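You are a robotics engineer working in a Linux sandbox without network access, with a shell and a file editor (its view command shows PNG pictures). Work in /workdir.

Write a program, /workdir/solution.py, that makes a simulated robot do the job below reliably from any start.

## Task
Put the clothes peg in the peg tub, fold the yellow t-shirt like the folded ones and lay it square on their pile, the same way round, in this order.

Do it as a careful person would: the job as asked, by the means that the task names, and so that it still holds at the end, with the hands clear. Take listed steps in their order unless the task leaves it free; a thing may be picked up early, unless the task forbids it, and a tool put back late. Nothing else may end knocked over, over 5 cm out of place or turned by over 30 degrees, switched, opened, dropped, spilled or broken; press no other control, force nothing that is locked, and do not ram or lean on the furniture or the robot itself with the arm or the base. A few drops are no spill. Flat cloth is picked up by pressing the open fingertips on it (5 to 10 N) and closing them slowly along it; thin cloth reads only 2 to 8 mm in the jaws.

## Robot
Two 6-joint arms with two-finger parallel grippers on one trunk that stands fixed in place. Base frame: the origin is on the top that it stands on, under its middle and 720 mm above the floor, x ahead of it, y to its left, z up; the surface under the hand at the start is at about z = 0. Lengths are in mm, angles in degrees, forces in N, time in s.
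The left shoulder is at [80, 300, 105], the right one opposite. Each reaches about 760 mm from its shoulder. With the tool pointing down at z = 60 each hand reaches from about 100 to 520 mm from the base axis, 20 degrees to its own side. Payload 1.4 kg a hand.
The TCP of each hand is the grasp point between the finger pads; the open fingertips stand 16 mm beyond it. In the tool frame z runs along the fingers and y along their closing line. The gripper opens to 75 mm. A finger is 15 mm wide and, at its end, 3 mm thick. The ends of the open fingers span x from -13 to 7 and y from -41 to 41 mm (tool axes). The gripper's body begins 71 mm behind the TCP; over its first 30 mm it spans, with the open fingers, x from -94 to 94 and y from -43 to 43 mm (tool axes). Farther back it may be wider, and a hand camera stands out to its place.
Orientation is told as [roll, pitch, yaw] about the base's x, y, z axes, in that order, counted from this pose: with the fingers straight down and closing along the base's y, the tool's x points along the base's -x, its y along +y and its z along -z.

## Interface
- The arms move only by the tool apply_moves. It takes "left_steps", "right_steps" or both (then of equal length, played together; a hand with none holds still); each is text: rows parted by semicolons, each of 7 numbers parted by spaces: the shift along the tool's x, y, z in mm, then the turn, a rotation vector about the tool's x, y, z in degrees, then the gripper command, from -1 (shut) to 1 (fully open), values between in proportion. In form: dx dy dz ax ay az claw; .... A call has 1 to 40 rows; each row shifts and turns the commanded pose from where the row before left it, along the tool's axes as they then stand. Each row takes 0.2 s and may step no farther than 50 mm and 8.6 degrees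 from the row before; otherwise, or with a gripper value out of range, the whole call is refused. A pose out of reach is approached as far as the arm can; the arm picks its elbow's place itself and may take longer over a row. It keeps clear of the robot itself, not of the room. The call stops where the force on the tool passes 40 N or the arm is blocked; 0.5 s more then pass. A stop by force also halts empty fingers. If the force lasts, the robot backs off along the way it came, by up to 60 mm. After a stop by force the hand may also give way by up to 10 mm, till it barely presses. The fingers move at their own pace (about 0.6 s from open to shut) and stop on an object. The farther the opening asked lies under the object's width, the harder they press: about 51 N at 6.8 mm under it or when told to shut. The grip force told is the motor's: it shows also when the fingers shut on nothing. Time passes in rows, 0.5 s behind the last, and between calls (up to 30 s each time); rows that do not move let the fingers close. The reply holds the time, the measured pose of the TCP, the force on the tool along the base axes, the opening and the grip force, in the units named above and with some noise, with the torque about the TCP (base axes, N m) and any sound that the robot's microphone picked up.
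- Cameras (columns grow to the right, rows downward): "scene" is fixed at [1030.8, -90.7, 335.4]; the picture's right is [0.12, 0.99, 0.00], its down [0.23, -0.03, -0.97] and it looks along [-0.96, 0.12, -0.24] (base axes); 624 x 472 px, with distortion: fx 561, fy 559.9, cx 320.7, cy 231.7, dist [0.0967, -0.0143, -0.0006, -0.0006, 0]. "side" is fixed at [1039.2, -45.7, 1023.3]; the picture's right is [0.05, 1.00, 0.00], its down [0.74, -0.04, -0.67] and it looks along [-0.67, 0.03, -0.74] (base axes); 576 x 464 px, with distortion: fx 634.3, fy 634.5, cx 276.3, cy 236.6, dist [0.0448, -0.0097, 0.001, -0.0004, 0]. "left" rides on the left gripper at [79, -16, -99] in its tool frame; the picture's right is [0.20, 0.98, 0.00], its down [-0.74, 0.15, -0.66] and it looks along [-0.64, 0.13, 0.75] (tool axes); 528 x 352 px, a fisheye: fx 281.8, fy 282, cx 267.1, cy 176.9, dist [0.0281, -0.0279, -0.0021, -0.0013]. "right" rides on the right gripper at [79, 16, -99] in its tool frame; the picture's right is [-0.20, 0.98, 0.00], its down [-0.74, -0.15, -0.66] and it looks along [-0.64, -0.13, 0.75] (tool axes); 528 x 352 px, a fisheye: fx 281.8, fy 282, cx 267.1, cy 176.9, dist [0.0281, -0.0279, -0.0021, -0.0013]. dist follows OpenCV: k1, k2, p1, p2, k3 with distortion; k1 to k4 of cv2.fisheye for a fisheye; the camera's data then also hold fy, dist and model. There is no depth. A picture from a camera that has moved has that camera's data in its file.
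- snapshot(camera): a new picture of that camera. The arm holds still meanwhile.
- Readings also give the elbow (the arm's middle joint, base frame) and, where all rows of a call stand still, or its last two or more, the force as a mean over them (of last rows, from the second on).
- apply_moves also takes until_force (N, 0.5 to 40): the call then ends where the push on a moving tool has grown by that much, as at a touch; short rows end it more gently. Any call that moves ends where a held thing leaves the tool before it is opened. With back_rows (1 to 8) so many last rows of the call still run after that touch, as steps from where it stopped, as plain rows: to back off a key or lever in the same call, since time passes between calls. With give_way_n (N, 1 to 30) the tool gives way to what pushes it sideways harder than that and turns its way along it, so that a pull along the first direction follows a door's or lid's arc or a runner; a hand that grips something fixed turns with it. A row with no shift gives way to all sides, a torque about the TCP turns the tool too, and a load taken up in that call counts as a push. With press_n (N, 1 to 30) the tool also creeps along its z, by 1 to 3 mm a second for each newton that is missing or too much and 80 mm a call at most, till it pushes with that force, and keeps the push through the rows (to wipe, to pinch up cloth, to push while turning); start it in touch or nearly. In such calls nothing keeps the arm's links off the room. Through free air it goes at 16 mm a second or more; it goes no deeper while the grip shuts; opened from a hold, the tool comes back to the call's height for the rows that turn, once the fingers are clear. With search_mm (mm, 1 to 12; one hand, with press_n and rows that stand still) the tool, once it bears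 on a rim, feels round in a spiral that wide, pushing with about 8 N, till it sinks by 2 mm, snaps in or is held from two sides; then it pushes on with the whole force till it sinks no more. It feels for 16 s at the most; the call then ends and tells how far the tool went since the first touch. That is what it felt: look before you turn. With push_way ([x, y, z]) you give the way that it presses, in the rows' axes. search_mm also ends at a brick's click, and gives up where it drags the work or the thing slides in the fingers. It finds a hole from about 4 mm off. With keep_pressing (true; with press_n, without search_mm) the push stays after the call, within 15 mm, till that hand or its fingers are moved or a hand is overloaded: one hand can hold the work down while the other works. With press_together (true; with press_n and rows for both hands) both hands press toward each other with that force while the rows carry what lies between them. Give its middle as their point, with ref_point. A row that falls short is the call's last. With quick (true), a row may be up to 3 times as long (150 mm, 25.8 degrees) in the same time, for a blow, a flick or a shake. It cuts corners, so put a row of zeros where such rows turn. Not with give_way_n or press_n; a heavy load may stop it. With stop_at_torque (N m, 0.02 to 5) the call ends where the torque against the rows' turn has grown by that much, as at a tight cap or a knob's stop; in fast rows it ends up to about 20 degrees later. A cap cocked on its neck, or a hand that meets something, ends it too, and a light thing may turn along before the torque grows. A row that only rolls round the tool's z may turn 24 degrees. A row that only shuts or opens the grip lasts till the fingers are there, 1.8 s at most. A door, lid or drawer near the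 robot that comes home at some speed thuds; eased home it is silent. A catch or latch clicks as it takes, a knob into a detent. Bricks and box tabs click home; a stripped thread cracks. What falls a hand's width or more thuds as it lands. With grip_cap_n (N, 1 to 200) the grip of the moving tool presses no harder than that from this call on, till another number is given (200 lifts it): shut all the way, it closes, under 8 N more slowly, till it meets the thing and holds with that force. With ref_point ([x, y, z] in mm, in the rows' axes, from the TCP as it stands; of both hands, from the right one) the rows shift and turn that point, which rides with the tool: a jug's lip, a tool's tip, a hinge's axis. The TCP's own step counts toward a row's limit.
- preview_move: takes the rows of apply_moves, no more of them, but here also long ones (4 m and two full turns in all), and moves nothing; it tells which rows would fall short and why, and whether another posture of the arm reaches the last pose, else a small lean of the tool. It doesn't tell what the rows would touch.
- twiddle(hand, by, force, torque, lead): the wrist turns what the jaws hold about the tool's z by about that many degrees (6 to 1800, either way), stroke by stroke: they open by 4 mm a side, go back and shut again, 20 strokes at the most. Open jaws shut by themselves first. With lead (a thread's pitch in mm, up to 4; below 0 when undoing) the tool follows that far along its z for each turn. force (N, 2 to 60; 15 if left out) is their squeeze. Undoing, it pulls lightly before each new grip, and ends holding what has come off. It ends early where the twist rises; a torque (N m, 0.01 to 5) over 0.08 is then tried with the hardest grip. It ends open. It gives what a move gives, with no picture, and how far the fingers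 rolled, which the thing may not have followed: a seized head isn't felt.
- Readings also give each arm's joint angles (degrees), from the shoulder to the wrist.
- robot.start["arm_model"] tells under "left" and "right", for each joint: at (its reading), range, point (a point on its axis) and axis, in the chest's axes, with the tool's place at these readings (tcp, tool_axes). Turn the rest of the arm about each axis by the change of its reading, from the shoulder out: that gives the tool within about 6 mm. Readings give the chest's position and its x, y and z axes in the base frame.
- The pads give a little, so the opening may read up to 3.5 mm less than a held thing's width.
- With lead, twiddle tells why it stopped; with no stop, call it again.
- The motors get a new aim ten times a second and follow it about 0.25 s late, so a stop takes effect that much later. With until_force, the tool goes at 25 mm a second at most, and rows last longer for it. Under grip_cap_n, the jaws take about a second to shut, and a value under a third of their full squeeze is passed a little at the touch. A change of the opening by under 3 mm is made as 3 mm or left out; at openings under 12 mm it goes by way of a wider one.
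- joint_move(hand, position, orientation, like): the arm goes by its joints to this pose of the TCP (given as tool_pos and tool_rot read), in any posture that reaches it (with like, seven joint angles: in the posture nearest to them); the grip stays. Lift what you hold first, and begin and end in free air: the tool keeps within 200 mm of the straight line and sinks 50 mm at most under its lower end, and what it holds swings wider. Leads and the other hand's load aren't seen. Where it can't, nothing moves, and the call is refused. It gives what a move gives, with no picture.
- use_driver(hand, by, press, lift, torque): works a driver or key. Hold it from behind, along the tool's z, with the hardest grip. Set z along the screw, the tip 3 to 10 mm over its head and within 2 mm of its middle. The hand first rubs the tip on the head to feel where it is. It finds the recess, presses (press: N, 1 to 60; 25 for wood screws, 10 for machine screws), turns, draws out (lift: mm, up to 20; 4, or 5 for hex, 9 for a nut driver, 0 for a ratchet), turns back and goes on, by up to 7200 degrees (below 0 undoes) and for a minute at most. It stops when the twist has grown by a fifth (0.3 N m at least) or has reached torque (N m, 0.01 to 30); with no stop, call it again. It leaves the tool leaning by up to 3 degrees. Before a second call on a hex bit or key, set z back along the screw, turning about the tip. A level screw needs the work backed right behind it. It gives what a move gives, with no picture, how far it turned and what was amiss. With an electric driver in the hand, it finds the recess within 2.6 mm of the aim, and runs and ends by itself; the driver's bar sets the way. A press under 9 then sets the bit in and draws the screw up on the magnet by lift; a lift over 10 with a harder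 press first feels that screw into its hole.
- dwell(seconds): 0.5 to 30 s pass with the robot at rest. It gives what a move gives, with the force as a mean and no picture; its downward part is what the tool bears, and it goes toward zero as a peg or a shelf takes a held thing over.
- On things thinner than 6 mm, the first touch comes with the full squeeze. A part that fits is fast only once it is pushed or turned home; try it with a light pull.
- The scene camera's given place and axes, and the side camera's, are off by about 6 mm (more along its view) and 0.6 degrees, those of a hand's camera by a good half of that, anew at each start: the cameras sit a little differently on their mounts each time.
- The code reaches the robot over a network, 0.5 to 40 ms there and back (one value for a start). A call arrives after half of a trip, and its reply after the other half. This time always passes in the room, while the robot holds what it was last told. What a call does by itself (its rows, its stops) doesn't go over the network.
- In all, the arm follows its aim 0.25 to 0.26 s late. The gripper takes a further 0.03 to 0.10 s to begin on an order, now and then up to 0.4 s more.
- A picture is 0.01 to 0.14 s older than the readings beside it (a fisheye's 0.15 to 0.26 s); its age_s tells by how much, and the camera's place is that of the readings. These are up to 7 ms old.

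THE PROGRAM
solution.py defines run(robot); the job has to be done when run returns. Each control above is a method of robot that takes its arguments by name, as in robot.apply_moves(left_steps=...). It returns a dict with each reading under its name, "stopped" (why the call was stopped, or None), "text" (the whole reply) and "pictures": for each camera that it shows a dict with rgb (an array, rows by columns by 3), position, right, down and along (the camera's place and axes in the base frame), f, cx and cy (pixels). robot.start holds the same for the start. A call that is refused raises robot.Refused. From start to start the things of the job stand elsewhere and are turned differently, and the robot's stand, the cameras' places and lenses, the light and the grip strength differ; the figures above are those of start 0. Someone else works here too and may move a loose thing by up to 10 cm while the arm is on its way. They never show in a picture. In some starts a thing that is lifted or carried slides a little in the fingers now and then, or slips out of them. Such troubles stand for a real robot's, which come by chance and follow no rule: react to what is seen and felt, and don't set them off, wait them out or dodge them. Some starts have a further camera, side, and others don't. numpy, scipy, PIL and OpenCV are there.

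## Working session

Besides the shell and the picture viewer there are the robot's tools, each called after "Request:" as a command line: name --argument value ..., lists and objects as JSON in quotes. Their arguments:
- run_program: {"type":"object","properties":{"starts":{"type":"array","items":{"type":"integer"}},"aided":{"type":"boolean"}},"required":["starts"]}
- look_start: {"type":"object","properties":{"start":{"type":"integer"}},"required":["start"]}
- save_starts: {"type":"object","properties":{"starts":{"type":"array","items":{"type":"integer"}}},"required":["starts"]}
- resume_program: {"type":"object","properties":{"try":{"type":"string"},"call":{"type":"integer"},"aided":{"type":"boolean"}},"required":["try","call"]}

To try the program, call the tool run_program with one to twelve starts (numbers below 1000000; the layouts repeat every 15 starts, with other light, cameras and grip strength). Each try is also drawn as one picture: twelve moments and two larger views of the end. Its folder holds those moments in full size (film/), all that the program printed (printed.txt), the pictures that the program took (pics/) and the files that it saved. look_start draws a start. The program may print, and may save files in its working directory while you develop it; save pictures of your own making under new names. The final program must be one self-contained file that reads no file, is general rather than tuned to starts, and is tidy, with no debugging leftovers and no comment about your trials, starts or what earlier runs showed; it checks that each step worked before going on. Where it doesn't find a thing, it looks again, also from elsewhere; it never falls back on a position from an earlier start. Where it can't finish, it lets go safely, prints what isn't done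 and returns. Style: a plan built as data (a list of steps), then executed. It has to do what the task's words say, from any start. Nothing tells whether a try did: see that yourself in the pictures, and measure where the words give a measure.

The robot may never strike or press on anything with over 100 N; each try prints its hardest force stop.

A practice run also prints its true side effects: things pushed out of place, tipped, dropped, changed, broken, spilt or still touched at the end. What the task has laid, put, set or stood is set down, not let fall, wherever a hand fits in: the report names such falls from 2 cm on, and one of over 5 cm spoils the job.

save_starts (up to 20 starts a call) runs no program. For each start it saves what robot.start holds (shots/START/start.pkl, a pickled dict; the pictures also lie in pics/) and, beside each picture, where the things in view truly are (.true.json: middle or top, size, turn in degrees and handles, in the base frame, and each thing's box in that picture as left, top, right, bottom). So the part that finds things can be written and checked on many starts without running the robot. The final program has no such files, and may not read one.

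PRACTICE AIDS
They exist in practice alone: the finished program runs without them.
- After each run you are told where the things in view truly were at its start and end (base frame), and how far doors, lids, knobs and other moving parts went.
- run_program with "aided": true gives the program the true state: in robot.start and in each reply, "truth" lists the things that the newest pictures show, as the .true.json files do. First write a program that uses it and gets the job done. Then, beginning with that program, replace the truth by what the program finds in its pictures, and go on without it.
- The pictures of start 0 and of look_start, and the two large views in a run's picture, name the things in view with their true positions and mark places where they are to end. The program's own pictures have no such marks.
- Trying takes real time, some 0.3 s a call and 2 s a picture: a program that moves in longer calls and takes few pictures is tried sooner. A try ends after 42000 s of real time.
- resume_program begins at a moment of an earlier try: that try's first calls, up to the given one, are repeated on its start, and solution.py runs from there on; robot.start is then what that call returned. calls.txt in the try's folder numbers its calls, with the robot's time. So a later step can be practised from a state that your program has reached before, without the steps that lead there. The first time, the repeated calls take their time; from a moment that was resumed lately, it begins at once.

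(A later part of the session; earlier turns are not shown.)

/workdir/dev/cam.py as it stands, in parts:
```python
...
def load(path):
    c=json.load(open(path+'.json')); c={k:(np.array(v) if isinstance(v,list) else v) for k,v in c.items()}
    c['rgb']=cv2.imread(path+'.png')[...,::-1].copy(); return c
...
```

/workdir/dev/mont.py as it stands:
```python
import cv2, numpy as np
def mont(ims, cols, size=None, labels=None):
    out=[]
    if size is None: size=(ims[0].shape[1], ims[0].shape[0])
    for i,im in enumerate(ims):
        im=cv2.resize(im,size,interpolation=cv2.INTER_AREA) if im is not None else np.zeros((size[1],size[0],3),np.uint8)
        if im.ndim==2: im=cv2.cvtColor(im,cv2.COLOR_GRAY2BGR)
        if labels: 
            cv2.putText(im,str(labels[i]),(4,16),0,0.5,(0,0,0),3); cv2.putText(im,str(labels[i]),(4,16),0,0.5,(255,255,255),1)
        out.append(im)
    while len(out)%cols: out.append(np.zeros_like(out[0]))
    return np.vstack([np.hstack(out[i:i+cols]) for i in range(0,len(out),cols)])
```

View /workdir/view/a.png

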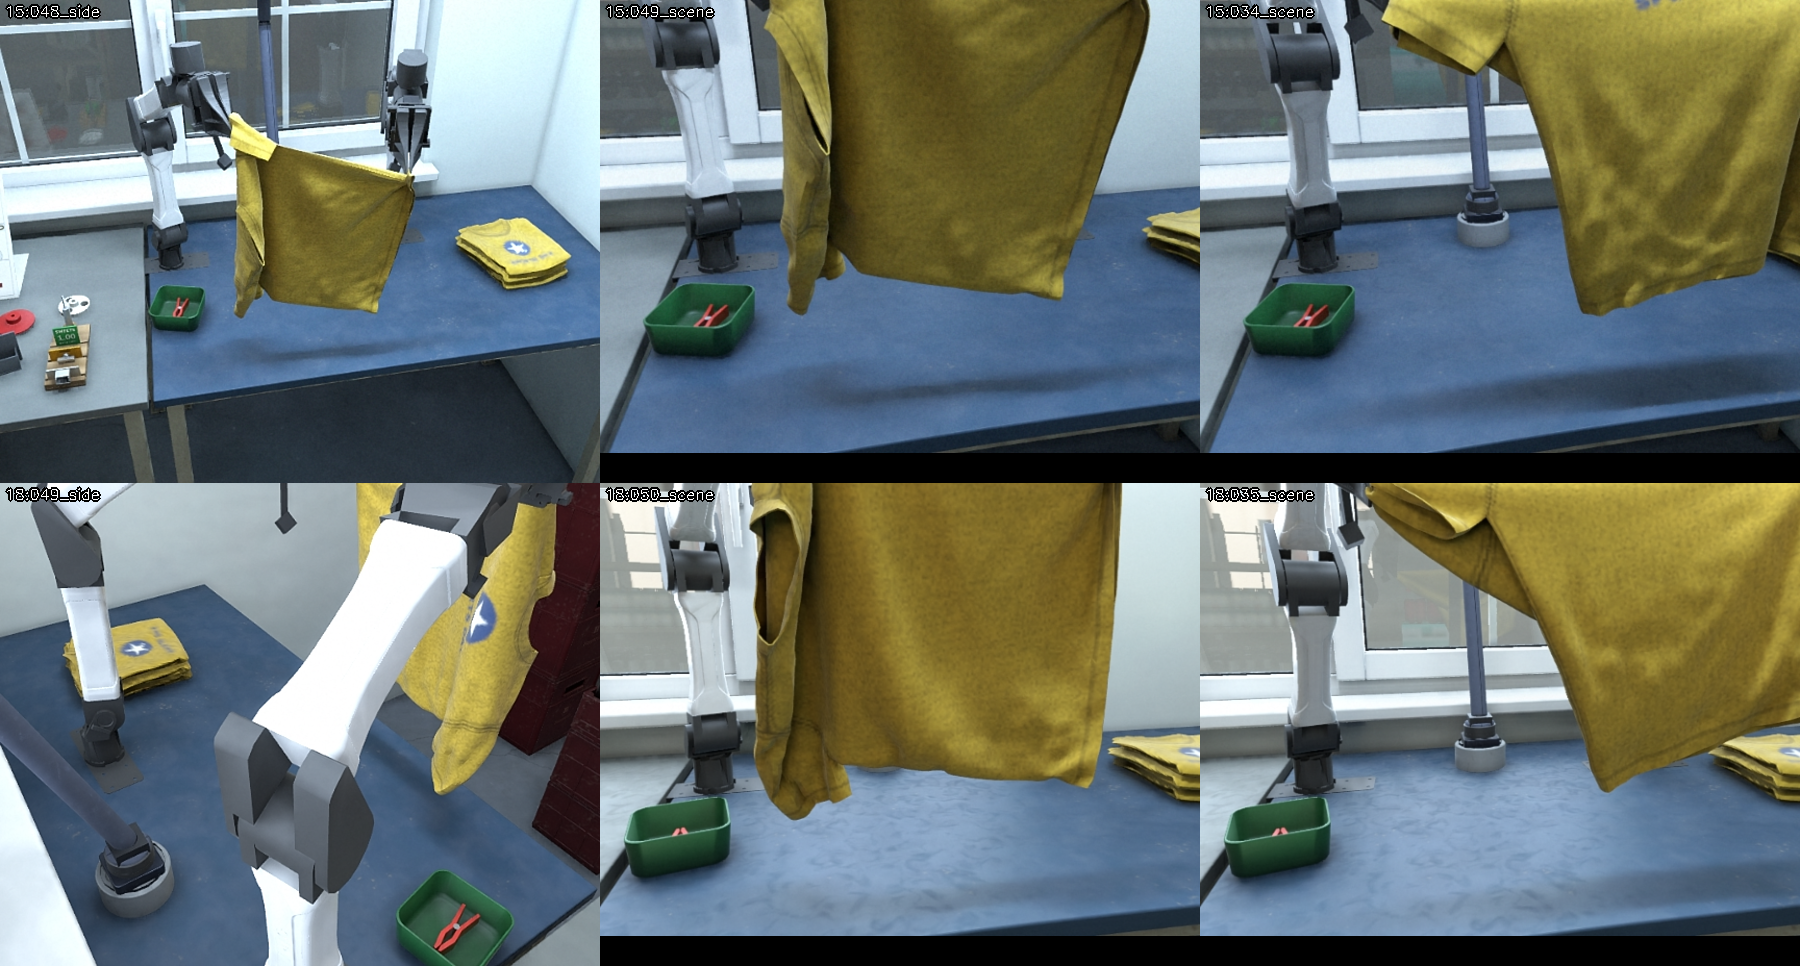

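```bash
cd /workdir; ls; ls dev runs; cat dev/lib2.py; cat dev/lib3.py; cat dev/e7.py
```

```text
dev
pics
runs
shots
solution.py
start0
view
dev:
cam.py
chk1.py
e1.py
e2.py
e3.py
e4.py
e5.py
e6.py
e7.py
kin.py
lib0.py
lib1.py
lib2.py
lib3.py
looks.py
mont.py
pv.py

runs:
002_start14
003_start15
004_start15
005_start15
006_start15
007_start11
007_start15
007_start8
008_start15
009_start12
009_start15
009_start18
010_start18
011_start12
011_start15
011_start18
import time, pickle
import numpy as np, cv2
from scipy.spatial.transform import Rotation as Rot
R0=np.diag([-1.,1,-1])
def rot(rpy): return Rot.from_euler('xyz',rpy,degrees=True).as_matrix()@R0
def rpy(R): return Rot.from_matrix(R@R0).as_euler('xyz',degrees=True)
def Rz(a): return Rot.from_euler('z',a,degrees=True).as_matrix()
BASE={'left':np.array([60.,300]),'right':np.array([60.,-300])}
def azim(h,p):
    d=np.array(p[:2])-BASE[h]; return np.degrees(np.arctan2(d[1],d[0]))
def aim(h,p,tilt=0,roll=0,side=0):
    return Rz(azim(h,p))@rot([side,-tilt,0])@Rz(roll)
def rodr(a,t):
    K=np.array([[0,-a[2],a[1]],[a[2],0,-a[0]],[-a[1],a[0],0]])
    return np.eye(3)+np.sin(t)*K+(1-np.cos(t))*K@K
class Kin:
    def __init__(s,m,chest=(0,0,105.)):
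        i=[0,1,3,4,5,6]
        s.at=np.array(m['at'])[i]; s.rng=np.array(m['range'])[i]; s.pt=np.array(m['point'])[i]+chest; s.ax=np.array(m['axis'])[i]
        s.ax/=np.linalg.norm(s.ax,axis=1)[:,None]
        s.tcp=np.array(m['tcp'])+chest; s.R=np.array(m['tool_axes']).T
    def fk(s,q,jac=False):
        R=np.eye(3); t=np.zeros(3); P=[];A=[]
        for k in range(6):
            P.append(R@s.pt[k]+t); A.append(R@s.ax[k])
            r=rodr(s.ax[k],np.radians(q[k]-s.at[k]))
            t=R@(s.pt[k]-r@s.pt[k])+t; R=R@r
        p=R@s.tcp+t; Rt=R@s.R
        if not jac: return p,Rt
        P=np.array(P);A=np.array(A)
        return p,Rt,np.vstack([np.cross(A,p-P).T,A.T*200]),P
    def near(s,p,R,q,margin=4):
        lo,hi=s.rng[:,0]+margin,s.rng[:,1]-margin; lo[2]=14; lo[4]=15; hi[4]=165
        q=np.clip(np.array(q,float),lo,hi); w=np.array([1,1,1,.08,.08,.08])
        for _ in range(60):
            a,b,J,_P=s.fk(q,True)
            e=np.r_[p-a,200*Rot.from_matrix(R@b.T).as_rotvec()]*w; J=J*w[:,None]
            free=np.ones(6,bool)
            for _2 in range(3):
                K=J*free; d=np.degrees(np.linalg.solve(K.T@K+10*np.eye(6),K.T@e))
                hit=((q<=lo+1e-6)&(d<0))|((q>=hi-1e-6)&(d>0))
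                if not (hit&free).any(): break
                free&=~hit
            d*=min(1,15/(np.abs(d).max()+1e-9)); q2=np.clip(q+d,lo,hi)
            done=np.abs(q2-q).max()<.03; q=q2
            if done: break
        return q
    def ik(s,p,R,q=None,n=60):
        q=s.at.copy() if q is None else np.array(q,float)
        for _ in range(n):
            a,b,J,_P=s.fk(q,True)
            e=np.r_[p-a,200*Rot.from_matrix(R@b.T).as_rotvec()]
            if np.linalg.norm(e)<.3: break
            d=np.degrees(np.linalg.solve(J.T@J+100*np.eye(6),J.T@e))
            d*=min(1,20/np.abs(d).max())
            q=np.clip(q+d,s.rng[:,0],s.rng[:,1])
        return q,np.linalg.norm(e)
AM={'left': {'at': [0.4, 25.56, 0.0, 75.83, 79.63, 89.64, 0.47], 'range': [[-148.0, 173.0], [-88.0, 118.0], [0.0, 0.0], [2.0, 175.0], [-88.0, 88.0], [2.0, 178.0], [-118.0, 118.0]], 'point': [[60.0, 300.0, -40.9], [80.0, 299.8, 0.0], [80.0, 299.8, 0.0], [193.9, 299.0, 238.2], [445.9, 297.3, 248.7], [484.1, 297.0, 174.0], [444.0, 297.1, 139.4]], 'axis': [[0.0, 0.0, -1.0], [0.007, 1.0, 0.0], [0.0, 0.0, 0.0], [0.007, 1.0, 0.0], [0.007, 1.0, 0.0], [0.9998, -0.007, -0.0177], [0.0177, 0.0061, 0.9998]], 'slides': [False, False, False, False, False, False, False], 'tcp': [397.7, 296.3, 9.2], 'tool_axes': [[-0.9998, -0.0012, 0.0177], [-0.0013, 1.0, -0.0061], [-0.0177, -0.0061, -0.9998]]}, 'right': {'at': [0.38, 26.53, 0.0, 73.09, 82.68, 89.68, 0.24], 'range': [[-148.0, 173.0], [-88.0, 118.0], [0.0, 0.0], [2.0, 175.0], [-88.0, 88.0], [2.0, 178.0], [-118.0, 118.0]], 'point': [[60.0, -300.0, -40.9], [80.0, -299.8, 0.0], [80.0, -299.8, 0.0], [197.9, -299.1, 236.2], [449.5, -297.4, 254.5], [486.0, -297.2, 179.0], [445.1, -297.3, 145.3]], 'axis': [[0.0, 0.0, 1.0], [-0.0066, 1.0, 0.0], [0.0, 0.0, 0.0], [-0.0066, 1.0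, 0.0], [-0.0066, 1.0, 0.0], [-0.9992, -0.0066, 0.0401], [-0.0401, 0.0053, -0.9992]], 'slides': [False, False, False, False, False, False, False], 'tcp': [395.9, -296.7, 16.1], 'tool_axes': [[-0.9992, -0.0024, 0.0401], [-0.0021, 1.0, 0.0054], [-0.0401, 0.0053, -0.9992]]}}

def orient(hd,tilt=0,side=0): return Rz(hd)@rot([0,-tilt,0])@Rz(side)
def W(p=None,hd=None,tilt=0,g=None,q=None,R=None,side=0): return dict(p=p,hd=hd,tilt=tilt,g=g,q=q,R=R,side=side)
def wrap(a): return (a+180)%360-180
def G(mm): return mm/37.5-1
LOG=open('log.txt','w')
def say(*a): print(*a,file=LOG,flush=True)
class Bot:
    def __init__(s,robot):
        s.r=robot; s.last=robot.start; s.t0=time.time(); s.n=0; s.rec=[]
        s.cmd={h:s.pose(h) for h in('left','right')}
        s.g={h:(G(s.last[h+'_opening']) if s.last[h+'_finger_force']<5 else -1.) for h in('left','right')}
        am=robot.start.get('arm_model') or AM
        s.kin={h:Kin(am[h]) for h in s.cmd}; s.things={}; s.note()
    def note(s):
        for t in s.last.get('truth',[]) or []:
            n=t['name']
            if n.startswith('folded'): n+=str(int(t['centre'][2]//21))
            s.things[n]=t
    def q(s,h): return np.array(s.last[h+'_joint angles'])[[0,1,3,4,5,6]]
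    def pose(s,h): return np.array(s.last[h+'_tool_pos']),rot(s.last[h+'_tool_rot'])
    def ang(s,h,R=None):
        R=s.cmd[h][1] if R is None else R
        y=R[:,1]; hd=np.degrees(np.arctan2(-y[0],y[1])); z=Rz(-hd)@R[:,2]
        return hd,np.degrees(np.arctan2(z[0],-z[2]))
    def log(s,tag='',hands=('left','right')):
        L=s.last; s.note(); I=lambda v:str(np.round(v).astype(int).tolist()).replace(' ','')
        t=s.shirt()
        say(f"[{s.n} {time.time()-s.t0:.0f}s sim {L['clock']}] {tag}",L['stopped'] or '', *[l for l in L['text'].split('\n') if not l.startswith(('left_','right_','left joints','right joints','chest','clock'))],
          *[f"| {h[0]} {I(L[h+'_tool_pos'])} {I(s.ang(h,s.pose(h)[1]))} d{I(s.pose(h)[0]-s.cmd[h][0])} F{I(L[h+'_ft_force'])} op {L[h+'_opening']} {L[h+'_finger_force']:.0f}" for h in hands],
          *(['T',I(t['own_corners']),I(t['neck']),t['lies_open'],t['top_z']] if t else []))
    def shirt(s): return s.things.get('yellow t-shirt')
    def corner(s,i): return np.array(s.shirt()['own_corners'][i] if i<4 else s.shirt()['neck'])
    def mintilt(s,h,p,hd,t0=0):
        for t in np.arange(t0,135,5):
            q,e=s.kin[h].ik(np.array(p,float),orient(hd,t),s.seed(h,p,hd))
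            if e<1 and abs(q[3])<84 and q[2]>25 and abs(q[5])<114: return t
        say('  !! no tilt',h,p,hd); return 90
    def seed(s,h,p,hd):
        sg=-1 if h=='left' else 1; a=azim(h,p)
        return np.array([sg*a,25,75,70,90,-sg*np.clip(wrap(hd-a),-110,110)])
    def go(s,tag='',speed=45,tail=0,sync=True,**kw):
        ways={h:kw.pop(h) for h in('left','right') if h in kw}
        rows={h:[] for h in ways}; q={h:s.kin[h].near(*s.cmd[h],s.q(h),0) for h in ways}
        lim=(148,25.5) if kw.get('quick') else (49.5,8.5)
        for i in range(len(next(iter(ways.values())))):
            seg={}; n=1
            for h in ways:
                w=ways[h][i]; a,A=s.cmd[h]; K=s.kin[h]
                if w['g'] is not None: s.g[h]=w['g']
                if w['q'] is not None: q1=np.array(w['q'],float); p,R=K.fk(q1)
                else:
                    p=a if w['p'] is None else np.array(w['p'],float)
                    R=w['R'] if w['R'] is not None else A if w['hd'] is None else orient(azim(h,p) if isinstance(w['hd'],str) else w['hd'],w['tilt'],w['side'])
                    q1=K.near(p,R,q[h]); p1,R1=K.fk(q1)
                    if np.linalg.norm(p1-p)>5: say('  !! short',tag,h,i,np.round(p1-p))
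                    if np.linalg.norm(p1-p)>.5 or Rot.from_matrix(R1.T@R).magnitude()>.01: p,R=p1,R1
                seg[h]=(a,A,q[h],p,R,q1,w['q'] is not None)
                n=max(n,np.linalg.norm(p-a)/speed,np.degrees(Rot.from_matrix(A.T@R).magnitude())/lim[1])
            n=int(np.ceil(n))
            while True:
                new={}
                for h in ways:
                    a,A,q0,p,R,q1,joint=seg[h]; K=s.kin[h]; c,C=a,A; new[h]=[]
                    for k in range(1,n+1):
                        f=k/n; qq=q0+(q1-q0)*f; d,D=K.fk(qq)
                        if k==n: d,D=p,R
                        elif not joint: d,D=K.fk(K.near(a+(p-a)*f,D,qq,2))
                        new[h].append([*(C.T@(d-c)),*np.degrees(Rot.from_matrix(C.T@D).as_rotvec()),s.g[h]]); c,C=d,D
                m=max(max(np.linalg.norm(r[:3])/lim[0],np.linalg.norm(r[3:6])/lim[1]) for h in ways for r in new[h])
                if m<=1 or n>60: break
                n+=1
            for h in ways: rows[h]+=new[h]; s.cmd[h]=seg[h][3:5]; q[h]=seg[h][5]
        for h in ways: rows[h]+=[[0]*6+[s.g[h]]]*tail
        N=len(next(iter(rows.values())))
        for k in range(0,N,40):
            a={h+'_steps':'; '.join(' '.join(f'{v:.3f}' for v in r) for r in rows[h][k:k+40]) for h in ways}
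            s.last=s.r.apply_moves(**a,**kw); s.n+=1
            if s.last['stopped']: break
        s.log(tag,list(ways))
        for h in ways:
            if sync or s.last['stopped']: s.cmd[h]=s.pose(h)
        return s.last
    def snap(s,*cams):
        out=[]
        for c in cams:
            r=s.r.snapshot(camera=c); s.n+=1; out.append(r['pictures'][c]); s.last={**s.last,'truth':r.get('truth')}; s.note()
            s.rec.append(dict(cam=c,pic=out[-1],read={k:v for k,v in s.last.items() if k not in('pictures',)}))
        say(f'[{s.n} {time.time()-s.t0:.0f}s] snap',cams)
        return out
PARK={'left':[-45,-20,70,70,90,0],'right':[-45,-20,70,70,90,0]}
LOOK=[[16,-12,72,82,60,92],[42,-8,72,82,80,100]]
def near_heading(h,p,hd,period=180,pref=None):
    a=azim(h,p) if pref is None else pref
    return a+(hd-a+period/2)%period-period/2
def tipway(b,h,xy,hd,z=0):
    t=max(b.mintilt(h,(xy[0],xy[1],z+70),hd),b.mintilt(h,(xy[0],xy[1],z+15),hd)); R=orient(hd,t)
    return np.array([xy[0],xy[1],z])-R@[0,0,16]+[0,0,7*np.sin(np.radians(t))],t
def pinch(b,grabs,op=36,force=6,z=0):
    up={};down={};close={}
    for h,(xy,hd) in grabs.items():
        p,t=tipway(b,h,xy,hd,z); r=np.linalg.norm(np.array(xy[:2])-BASE[h]); k=np.interp(r,[180,420,560],[1.1,.55,.35])
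        up[h]=[W(p+[0,0,110],hd,t,G(op)),W(p+[0,0,45],hd,t)]
        down[h]=[W(p+[0,0,8],hd,t),W(p-[0,0,force/k],hd,t)]
        close[h]=[W(g=G(op*f)) for f in (.6,.25,0)]
    b.go('over',**up)
    b.go('down',**down,sync=False,speed=25)
    b.go('close',**close,sync=False)
def look(b,h='left',n=1):
    for q in LOOK[:n]:
        b.go('look',**{h:[W(q=q)]},tail=2); b.snap(h)
def peg_and_tub(b,ypark=-300):
    h='right'; P=b.things['clothes peg']; T=b.things['peg tub']
    p=np.array(P['centre']); hd=near_heading(h,p,P['yaw'])
    b.go('peg',right=[W((*p[:2],130),hd,0,G(55)),W((*p[:2],60),hd)],left=[W(q=PARK['left'])]*2)
    b.go('peg',right=[W((*p[:2],19),hd)],speed=25)
    b.go('grip',right=[W(g=-1)],grip_cap_n=15)
    t=np.array(T['centre']); hd2=near_heading(h,t,T['yaw'],90)
    b.go('carry',right=[W((*p[:2],100),hd),W((*t[:2],100),hd2)])
    b.go('lower',right=[W((*t[:2],26),hd2)],speed=25)
    b.go('open',right=[W(g=G(45)),W((*t[:2],100),hd2)])
    if t[1]>ypark+20:
        d=Rz(hd2)@[0,56,0]; g=t+d; goal=np.array([np.clip(t[0],240,380),ypark,0])+d
        b.go('tub',right=[W((*g[:2],100),hd2,0,G(30)),W((*g[:2],45),hd2)])
        b.go('grip',right=[W(g=-1)],grip_cap_n=25)
        b.go('move',right=[W((*g[:2],52),hd2),W((*goal[:2],52),hd2),W((*goal[:2],44),hd2)],speed=25)
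        b.go('open',right=[W(g=G(30)),W((*goal[:2],120),hd2)],grip_cap_n=200)
def inward(a,b_,d):
    v=(b_-a)[:2]; return a[:2]+v/np.linalg.norm(v)*d
def ang(v): return np.degrees(np.arctan2(v[1],v[0]))
def run(robot):
    b=Bot(robot); b.log('start')
    peg_and_tub(b)
    b.go('cap',right=[W()],grip_cap_n=200)
    c=b.corner(3); m=np.array(b.shirt()['centre']); xy=inward(c,m,20)
    pinch(b,{'right':(xy,ang(m-c)-50)},op=45)
    b.go('lift',right=[W((*xy,150),'r'),W((xy[0],xy[1]+20,400),'r',60),W((330,130,570),'r',100)],tail=2)
    b.snap('side','scene')
    b.go('lay',right=[W((330,60,470),'r',80),W((330,-200,200),30,30)],tail=1)
    look(b); b.snap('side')
    c=b.corner(2); xy=inward(c,b.corner(4),20)
    pinch(b,{'left':(xy,azim('left',xy))},op=45)
    b.go('lift',left=[W((*xy,100),'r'),W((470,270,420),0,60)],right=[W((330,-200,220),30,30),W((470,-160,420),20,60)],tail=2)
    b.snap('side','scene')
    b.go('lay',left=[W((430,270,330),0,50),W((170,270,35),0,10)],right=[W((430,-160,330),20,50),W((170,-160,35),20,10)])
    b.go('open',left=[W(g=G(40)),W((170,270,130),0)],right=[W(g=G(40)),W((170,-160,130),20)])
    b.go('away',right=[W(q=PARK['right'])])
    look(b); b.snap('side')
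    s=inward(b.corner(3),b.corner(2),18); c=b.corner(0); hh=inward(c,b.corner(4),22)
    pinch(b,{'right':(s,near_heading('right',s,ang(b.corner(2)-b.corner(3)))),'left':(hh,near_heading('left',hh,ang(b.corner(1)-c)))})
    b.go('lift',right=[W((*s,120),'r'),W((330,-180,350),'r',50),W((470,-170,540),15,100)],left=[W((*hh,120),'r'),W((450,100,300),'r',50),W((490,170,460),-15,80)],tail=3)
    b.snap('side','scene')
    print(b.shirt())
```

View /workdir/start0/pics/000_side.png

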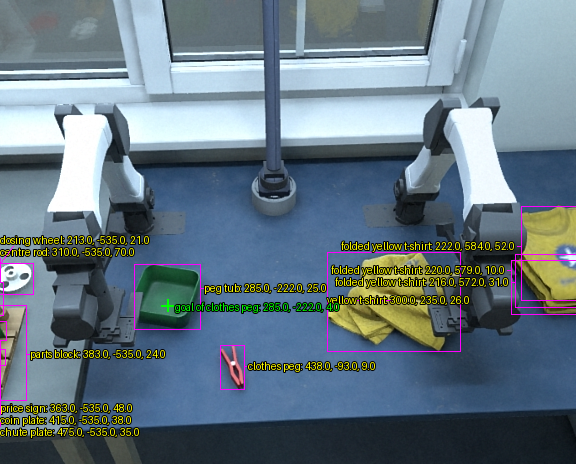

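```bash
cd /workdir; cat dev/pv.py; ls runs/011_start15 runs/011_start15/pics runs/008_start15/pics runs/009_start15/pics; cat runs/011_start15/log.txt | cut -c1-330; python3 -c "
import json
d=json.load(open('shots/0/pics/000_side.true.json'))
for t in (d if isinstance(d,list) else d.get('things',d)):
    if 'shirt' in t['name']: print(t)
"
```

```text
import sys,glob,os; sys.path.insert(0,'/workdir/dev')
from mont import *
# usage: pv.py run cols w patterns...
fs=[]
for run in sorted(glob.glob(f'/workdir/runs/{sys.argv[1]}*')):
    g=[]
    for p in sys.argv[4:]: g+=sorted(glob.glob(f'{run}/{p}'))
    fs+=[f for f in g if f.endswith(('.png','.jpg')) and ('/000_' not in f or '000' in ' '.join(sys.argv[4:]))]
ims=[cv2.imread(f) for f in fs]; w=int(sys.argv[3]); 
h=int(max(i.shape[0]*w/i.shape[1] for i in ims))
out=[]
for i in ims:
    j=cv2.resize(i,(w,int(i.shape[0]*w/i.shape[1])),interpolation=cv2.INTER_AREA if w<i.shape[1] else cv2.INTER_CUBIC); o=np.zeros((h,w,3),np.uint8); o[:j.shape[0]]=j; out.append(o)
cv2.imwrite('/workdir/view/a.png',mont(out,int(sys.argv[2]),(w,h),[f.split('/')[3].split('start')[1]+':'+os.path.basename(f)[:-4] for f in fs]))
runs/008_start15/pics:
010_side.json
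010_side.png
011_scene.json
011_scene.png
017_side.json
017_side.png
018_scene.json
018_scene.png

runs/009_start15/pics:
000_left.json
000_left.png
000_right.json
000_right.png
000_scene.json
000_scene.png
000_side.json
000_side.png
002_scene.json
002_scene.png
003_side.json
003_side.png
005_left.json
005_left.png
008_left.json
008_left.png
010_left.json
010_left.png
013_left.json
013_left.png
015_left.json
015_left.png
018_left.json
018_left.png
020_left.json
020_left.png
023_left.json
023_left.png
025_left.json
025_left.png
028_left.json
028_left.png
030_left.json
030_left.png
033_left.json
033_left.png
037_right.json
037_right.png
039_right.json
039_right.png
041_right.json
041_right.png
044_right.json
044_right.png
046_right.json
046_right.png
049_right.json
049_right.png
051_right.json
051_right.png
054_right.json
054_right.png
056_right.json
056_right.png
059_right.json
059_right.png
061_right.json
061_right.png
064_right.json
064_right.png

runs/011_start15:
calls.txt
film
film.png
log.txt
pics
printed.txt
solution.py

runs/011_start15/pics:
000_left.json
000_left.png
000_right.json
000_right.png
000_scene.json
000_scene.png
000_side.json
000_side.png
020_side.json
020_side.png
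021_scene.json
021_scene.png
025_left.json
025_left.png
026_side.json
026_side.png
033_side.json
033_side.png
034_scene.json
034_scene.png
040_left.json
040_left.png
041_side.json
041_side.png
048_side.json
048_side.png
049_scene.json
049_scene.png
[0 0s sim 0.0] start  | l [398,296,114] [0,-1] d[0,0,0] F[0,0,0] op 75.0 0 | r [396,-297,121] [0,-2] d[0,0,0] F[-1,0,0] op 75.0 0 T [[351,266,6],[332,216,2],[285,267,1],[324,91,7]] [266,191,2] 0.21 80.0
[1 2s sim 2.8] peg  | l [246,484,397] [45,60] d[-1,-3,-1] F[0,0,1] op 75.0 0 | r [438,-91,62] [17,0] d[0,2,2] F[3,2,2] op 54.9 0 T [[351,266,6],[332,216,2],[285,267,1],[324,91,7]] [266,191,2] 0.21 80.0
[2 3s sim 3.8] peg  | r [437,-93,17] [17,-1] d[-1,0,-2] F[9,5,0] op 54.9 0 T [[351,266,6],[332,216,2],[285,267,1],[324,91,7]] [266,191,2] 0.21 80.0
[3 5s sim 6.7] grip  | r [437,-94,17] [17,0] d[1,0,0] F[0,0,0] op 22.7 14 T [[351,266,6],[332,216,2],[285,267,1],[324,91,7]] [266,191,2] 0.21 80.0
[4 8s sim 8.7] carry  | r [290,-224,96] [-14,0] d[5,-2,-4] F[3,1,1] op 22.4 12 T [[351,266,6],[332,216,2],[285,267,1],[324,91,7]] [266,191,2] 0.21 80.0
[5 9s sim 9.8] lower  | r [281,-222,30] [-14,0] d[-4,0,4] F[2,0,2] op 22.4 12 T [[351,266,6],[332,216,2],[285,267,1],[324,91,7]] [266,191,2] 0.21 80.0
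[6 10s sim 11.1] open  | r [284,-224,96] [-14,-1] d[-1,-2,-4] F[-5,1,-3] op 45.4 0 T [[351,266,6],[332,216,2],[285,267,1],[324,91,7]] [266,191,2] 0.21 80.0
[7 11s sim 12.5] tub  | r [301,-162,51] [-14,1] d[3,6,6] F[4,1,2] op 30.5 0 T [[351,266,6],[332,216,2],[285,267,1],[324,91,7]] [266,191,2] 0.21 80.0
[8 14s sim 14.7] grip  | r [299,-164,50] [-14,0] d[-2,-2,-1] F[0,1,1] op 3.6 26 T [[351,266,6],[332,216,2],[285,267,1],[324,91,7]] [266,191,2] 0.21 80.0
[9 17s sim 16.5] move  | r [298,-248,49] [-14,0] d[0,-2,5] F[3,1,6] op 3.6 26 T [[351,266,6],[332,216,2],[285,267,1],[324,91,7]] [266,191,2] 0.21 80.0
[10 18s sim 17.8] open  | r [298,-247,111] [-14,0] d[0,-1,-9] F[-6,-1,-4] op 29.7 0 T [[351,266,6],[332,216,2],[285,267,1],[324,91,7]] [266,191,2] 0.21 80.0
[11 19s sim 18.6] cap  | r [298,-246,111] [-14,0] d[0,0,0] F[-1,0,-2] op 29.7 0 T [[351,266,6],[332,216,2],[285,267,1],[324,91,7]] [266,191,2] 0.21 80.0
[12 25s sim 21.2] over  | r [318,113,67] [50,11] d[-1,4,5] F[7,11,2] op 44.5 0 T [[351,266,6],[332,216,2],[285,267,1],[324,91,7]] [266,191,2] 0.21 80.0
[13 42s sim 22.4] down  | r [319,111,20] [49,12] d[0,3,17] F[3,6,7] op 44.5 0 T [[352,267,6],[331,216,2],[285,267,1],[330,95,0]] [267,191,2] 0.21 80.0
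[14 154s sim 28.9] close  | r [321,111,20] [50,12] d[2,2,16] F[-1,-2,5] op 3.1 20 T [[352,267,6],[332,216,2],[285,267,1],[317,110,0]] [267,190,2] 0.21 80.0
[15 217s sim 32.9] lift  | r [332,128,564] [58,101] d[3,-2,-5] F[-1,-1,-2] op 3.1 19 T [[318,189,221],[357,160,63],[286,157,114],[333,145,562]] [360,93,368] 0.13 598.0
[17 219s] snap ('side', 'scene')
[18 301s sim 36.1] lay  | r [338,-194,202] [30,32] d[8,6,2] F[0,1,1] op 3.1 18 T [[328,61,12],[369,138,1],[297,115,1],[338,-197,182]] [310,-106,2] 0.29 207.0
[19 405s sim 39.7] look  | l [285,112,385] [76,-37] d[0,3,1] F[0,1,1] op 75.0 0 T [[328,61,12],[369,138,1],[297,115,1],[338,-197,182]] [310,-106,2] 0.29 207.0
[20 407s] snap ('left',)
[21 408s] snap ('side',)
[22 471s sim 43.8] over  | l [293,96,64] [-41,0] d[-5,1,3] F[0,1,2] op 45.1 0 T [[328,61,12],[369,138,1],[297,115,1],[338,-197,181]] [310,-106,2] 0.29 206.0
[23 493s sim 44.9] down  | l [300,95,21] [-41,0] d[2,0,12] F[2,-1,12] op 44.8 0 T [[328,62,10],[369,138,1],[297,115,0],[338,-197,181]] [309,-105,2] 0.29 206.0
[24 542s sim 46.6] close  | l [302,97,22] [-41,0] d[3,2,13] F[0,0,9] op 7.0 51 T [[335,66,13],[366,135,1],[291,112,1],[338,-197,181]] [306,-89,2] 0.27 206.0
[25 627s sim 50.0] lift  | l [473,249,412] [-4,59] d[3,-21,-8] F[-1,-3,-2] op 6.7 51 | r [464,-148,421] [23,62] d[-6,12,1] F[1,3,2] op 3.1 19 T [[509,33,120],[520,266,174],[492,247,381],[471,-145,408]] [503,82,326] 0.14 447.0
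[27 630s] snap ('side', 'scene')
[28 714s sim 53.1] lay  left hand out of reach, approached as far as the arm can: row 12 (row 12: the arm would meet the robot's body; short by 33.0 mm and 3.0 degrees) | l [195,263,66] [2,14] d[25,-7,31] F[2,-3,1] op 6.4 51 | r [183,-144,41] [19,13] d[13,16,6] F[2,8,3] op 3.1 19 T [[446,23,2],[423,301,2],[187,262,29],[172,-142,
[29 737s sim 54.8] open  | l [169,275,126] [2,0] d[-1,5,-4] F[-2,2,-3] op 39.5 0 | r [162,-175,124] [19,-4] d[-8,-15,-6] F[1,-1,-2] op 40.3 0 T [[446,23,2],[423,301,2],[182,249,1],[168,-125,2]] [246,98,2] 0.54 59.0
[30 739s sim 57.8] away  | r [247,-490,390] [-45,59] d[0,-3,-8] F[3,0,8] op 40.3 0 T [[446,23,2],[423,301,2],[182,249,1],[168,-125,2]] [246,98,2] 0.54 59.0
[31 742s sim 60.9] look  | l [286,110,382] [76,-37] d[1,1,-2] F[0,0,-2] op 39.5 0 T [[446,23,2],[423,301,2],[182,249,1],[168,-125,2]] [246,98,2] 0.54 59.0
[32 742s] snap ('left',)
[33 743s] snap ('side',)
[34 747s sim 66.2] over  | l [423,30,68] [-85,5] d[-2,-3,6] F[9,-7,3] op 35.6 0 | r [172,-106,66] [88,0] d[4,1,4] F[0,1,3] op 36.1 0 T [[446,23,2],[423,301,2],[182,249,1],[168,-125,2]] [246,98,2] 0.54 59.0
[35 756s sim 67.3] down  | l [423,32,19] [-85,5] d[-2,0,15] F[5,-5,10] op 35.3 0 | r [169,-108,19] [88,0] d[0,0,9] F[1,2,10] op 36.1 0 T [[442,20,1],[423,301,2],[182,249,1],[168,-125,1]] [246,98,2] 0.54 59.0
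[36 788s sim 69.7] close  | l [426,32,20] [-85,5] d[0,0,15] F[-1,-1,6] op 2.8 51 | r [172,-108,19] [89,-1] d[3,-1,9] F[1,-1,8] op 3.1 46 T [[430,18,1],[423,301,2],[182,249,1],[162,-126,5]] [247,99,2] 0.54 59.0
[37 864s sim 75.0] lift  | l [491,164,453] [-17,79] d[1,-6,-7] F[-1,0,0] op 2.8 51 | r [468,-161,530] [17,98] d[-2,9,-10] F[1,2,0] op 3.1 46 T [[517,156,456],[498,121,126],[447,-167,118],[471,-149,521]] [528,-141,368] 0.11 579.0
[39 866s] snap ('side', 'scene')
{'name': 'yellow t-shirt', 'centre': [300.0, 235.0, 26.0], 'corners': [[192.0, 183.0, 3.0], [336.0, 90.0, 8.0], [418.0, 287.0, 5.0], [273.0, 366.0, 30.0]], 'top_z': 80.0, 'own_corners': [[351.0, 266.0, 6.0], [332.0, 216.0, 2.0], [285.0, 267.0, 1.0], [324.0, 91.0, 7.0]], 'lies_open': 0.21, 'neck': [266.0, 191.0, 2.0], 'box': [327, 252, 460, 351]}
{'name': 'folded yellow t-shirt', 'centre': [216.0, 572.0, 31.0], 'size': [215.0, 244.0, 21.0], 'yaw': 102.0, 'tilt': 0, 'foot_top_z': [19.0, 43.0], 'box': [515, 254, 579, 307]}
{'name': 'folded yellow t-shirt', 'centre': [222.0, 584.0, 52.0], 'size': [215.0, 244.0, 21.0], 'yaw': 101.0, 'tilt': 0, 'foot_top_z': [41.0, 62.0], 'box': [521, 206, 579, 300]}
{'name': 'folded yellow t-shirt', 'centre': [220.0, 579.0, 10.0], 'size': [215.0, 244.0, 21.0], 'yaw': 99.0, 'tilt': 0, 'foot_top_z': [-2.0, 22.0], 'box': [511, 260, 579, 314]}
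```

```bash
cd /workdir; python3 dev/pv.py 008_start15 2 700 'pics/*.png'; cp view/a.png view/b.png; python3 dev/pv.py 011_start15 3 520 'pics/*.png'
```

```text
(no output)
```

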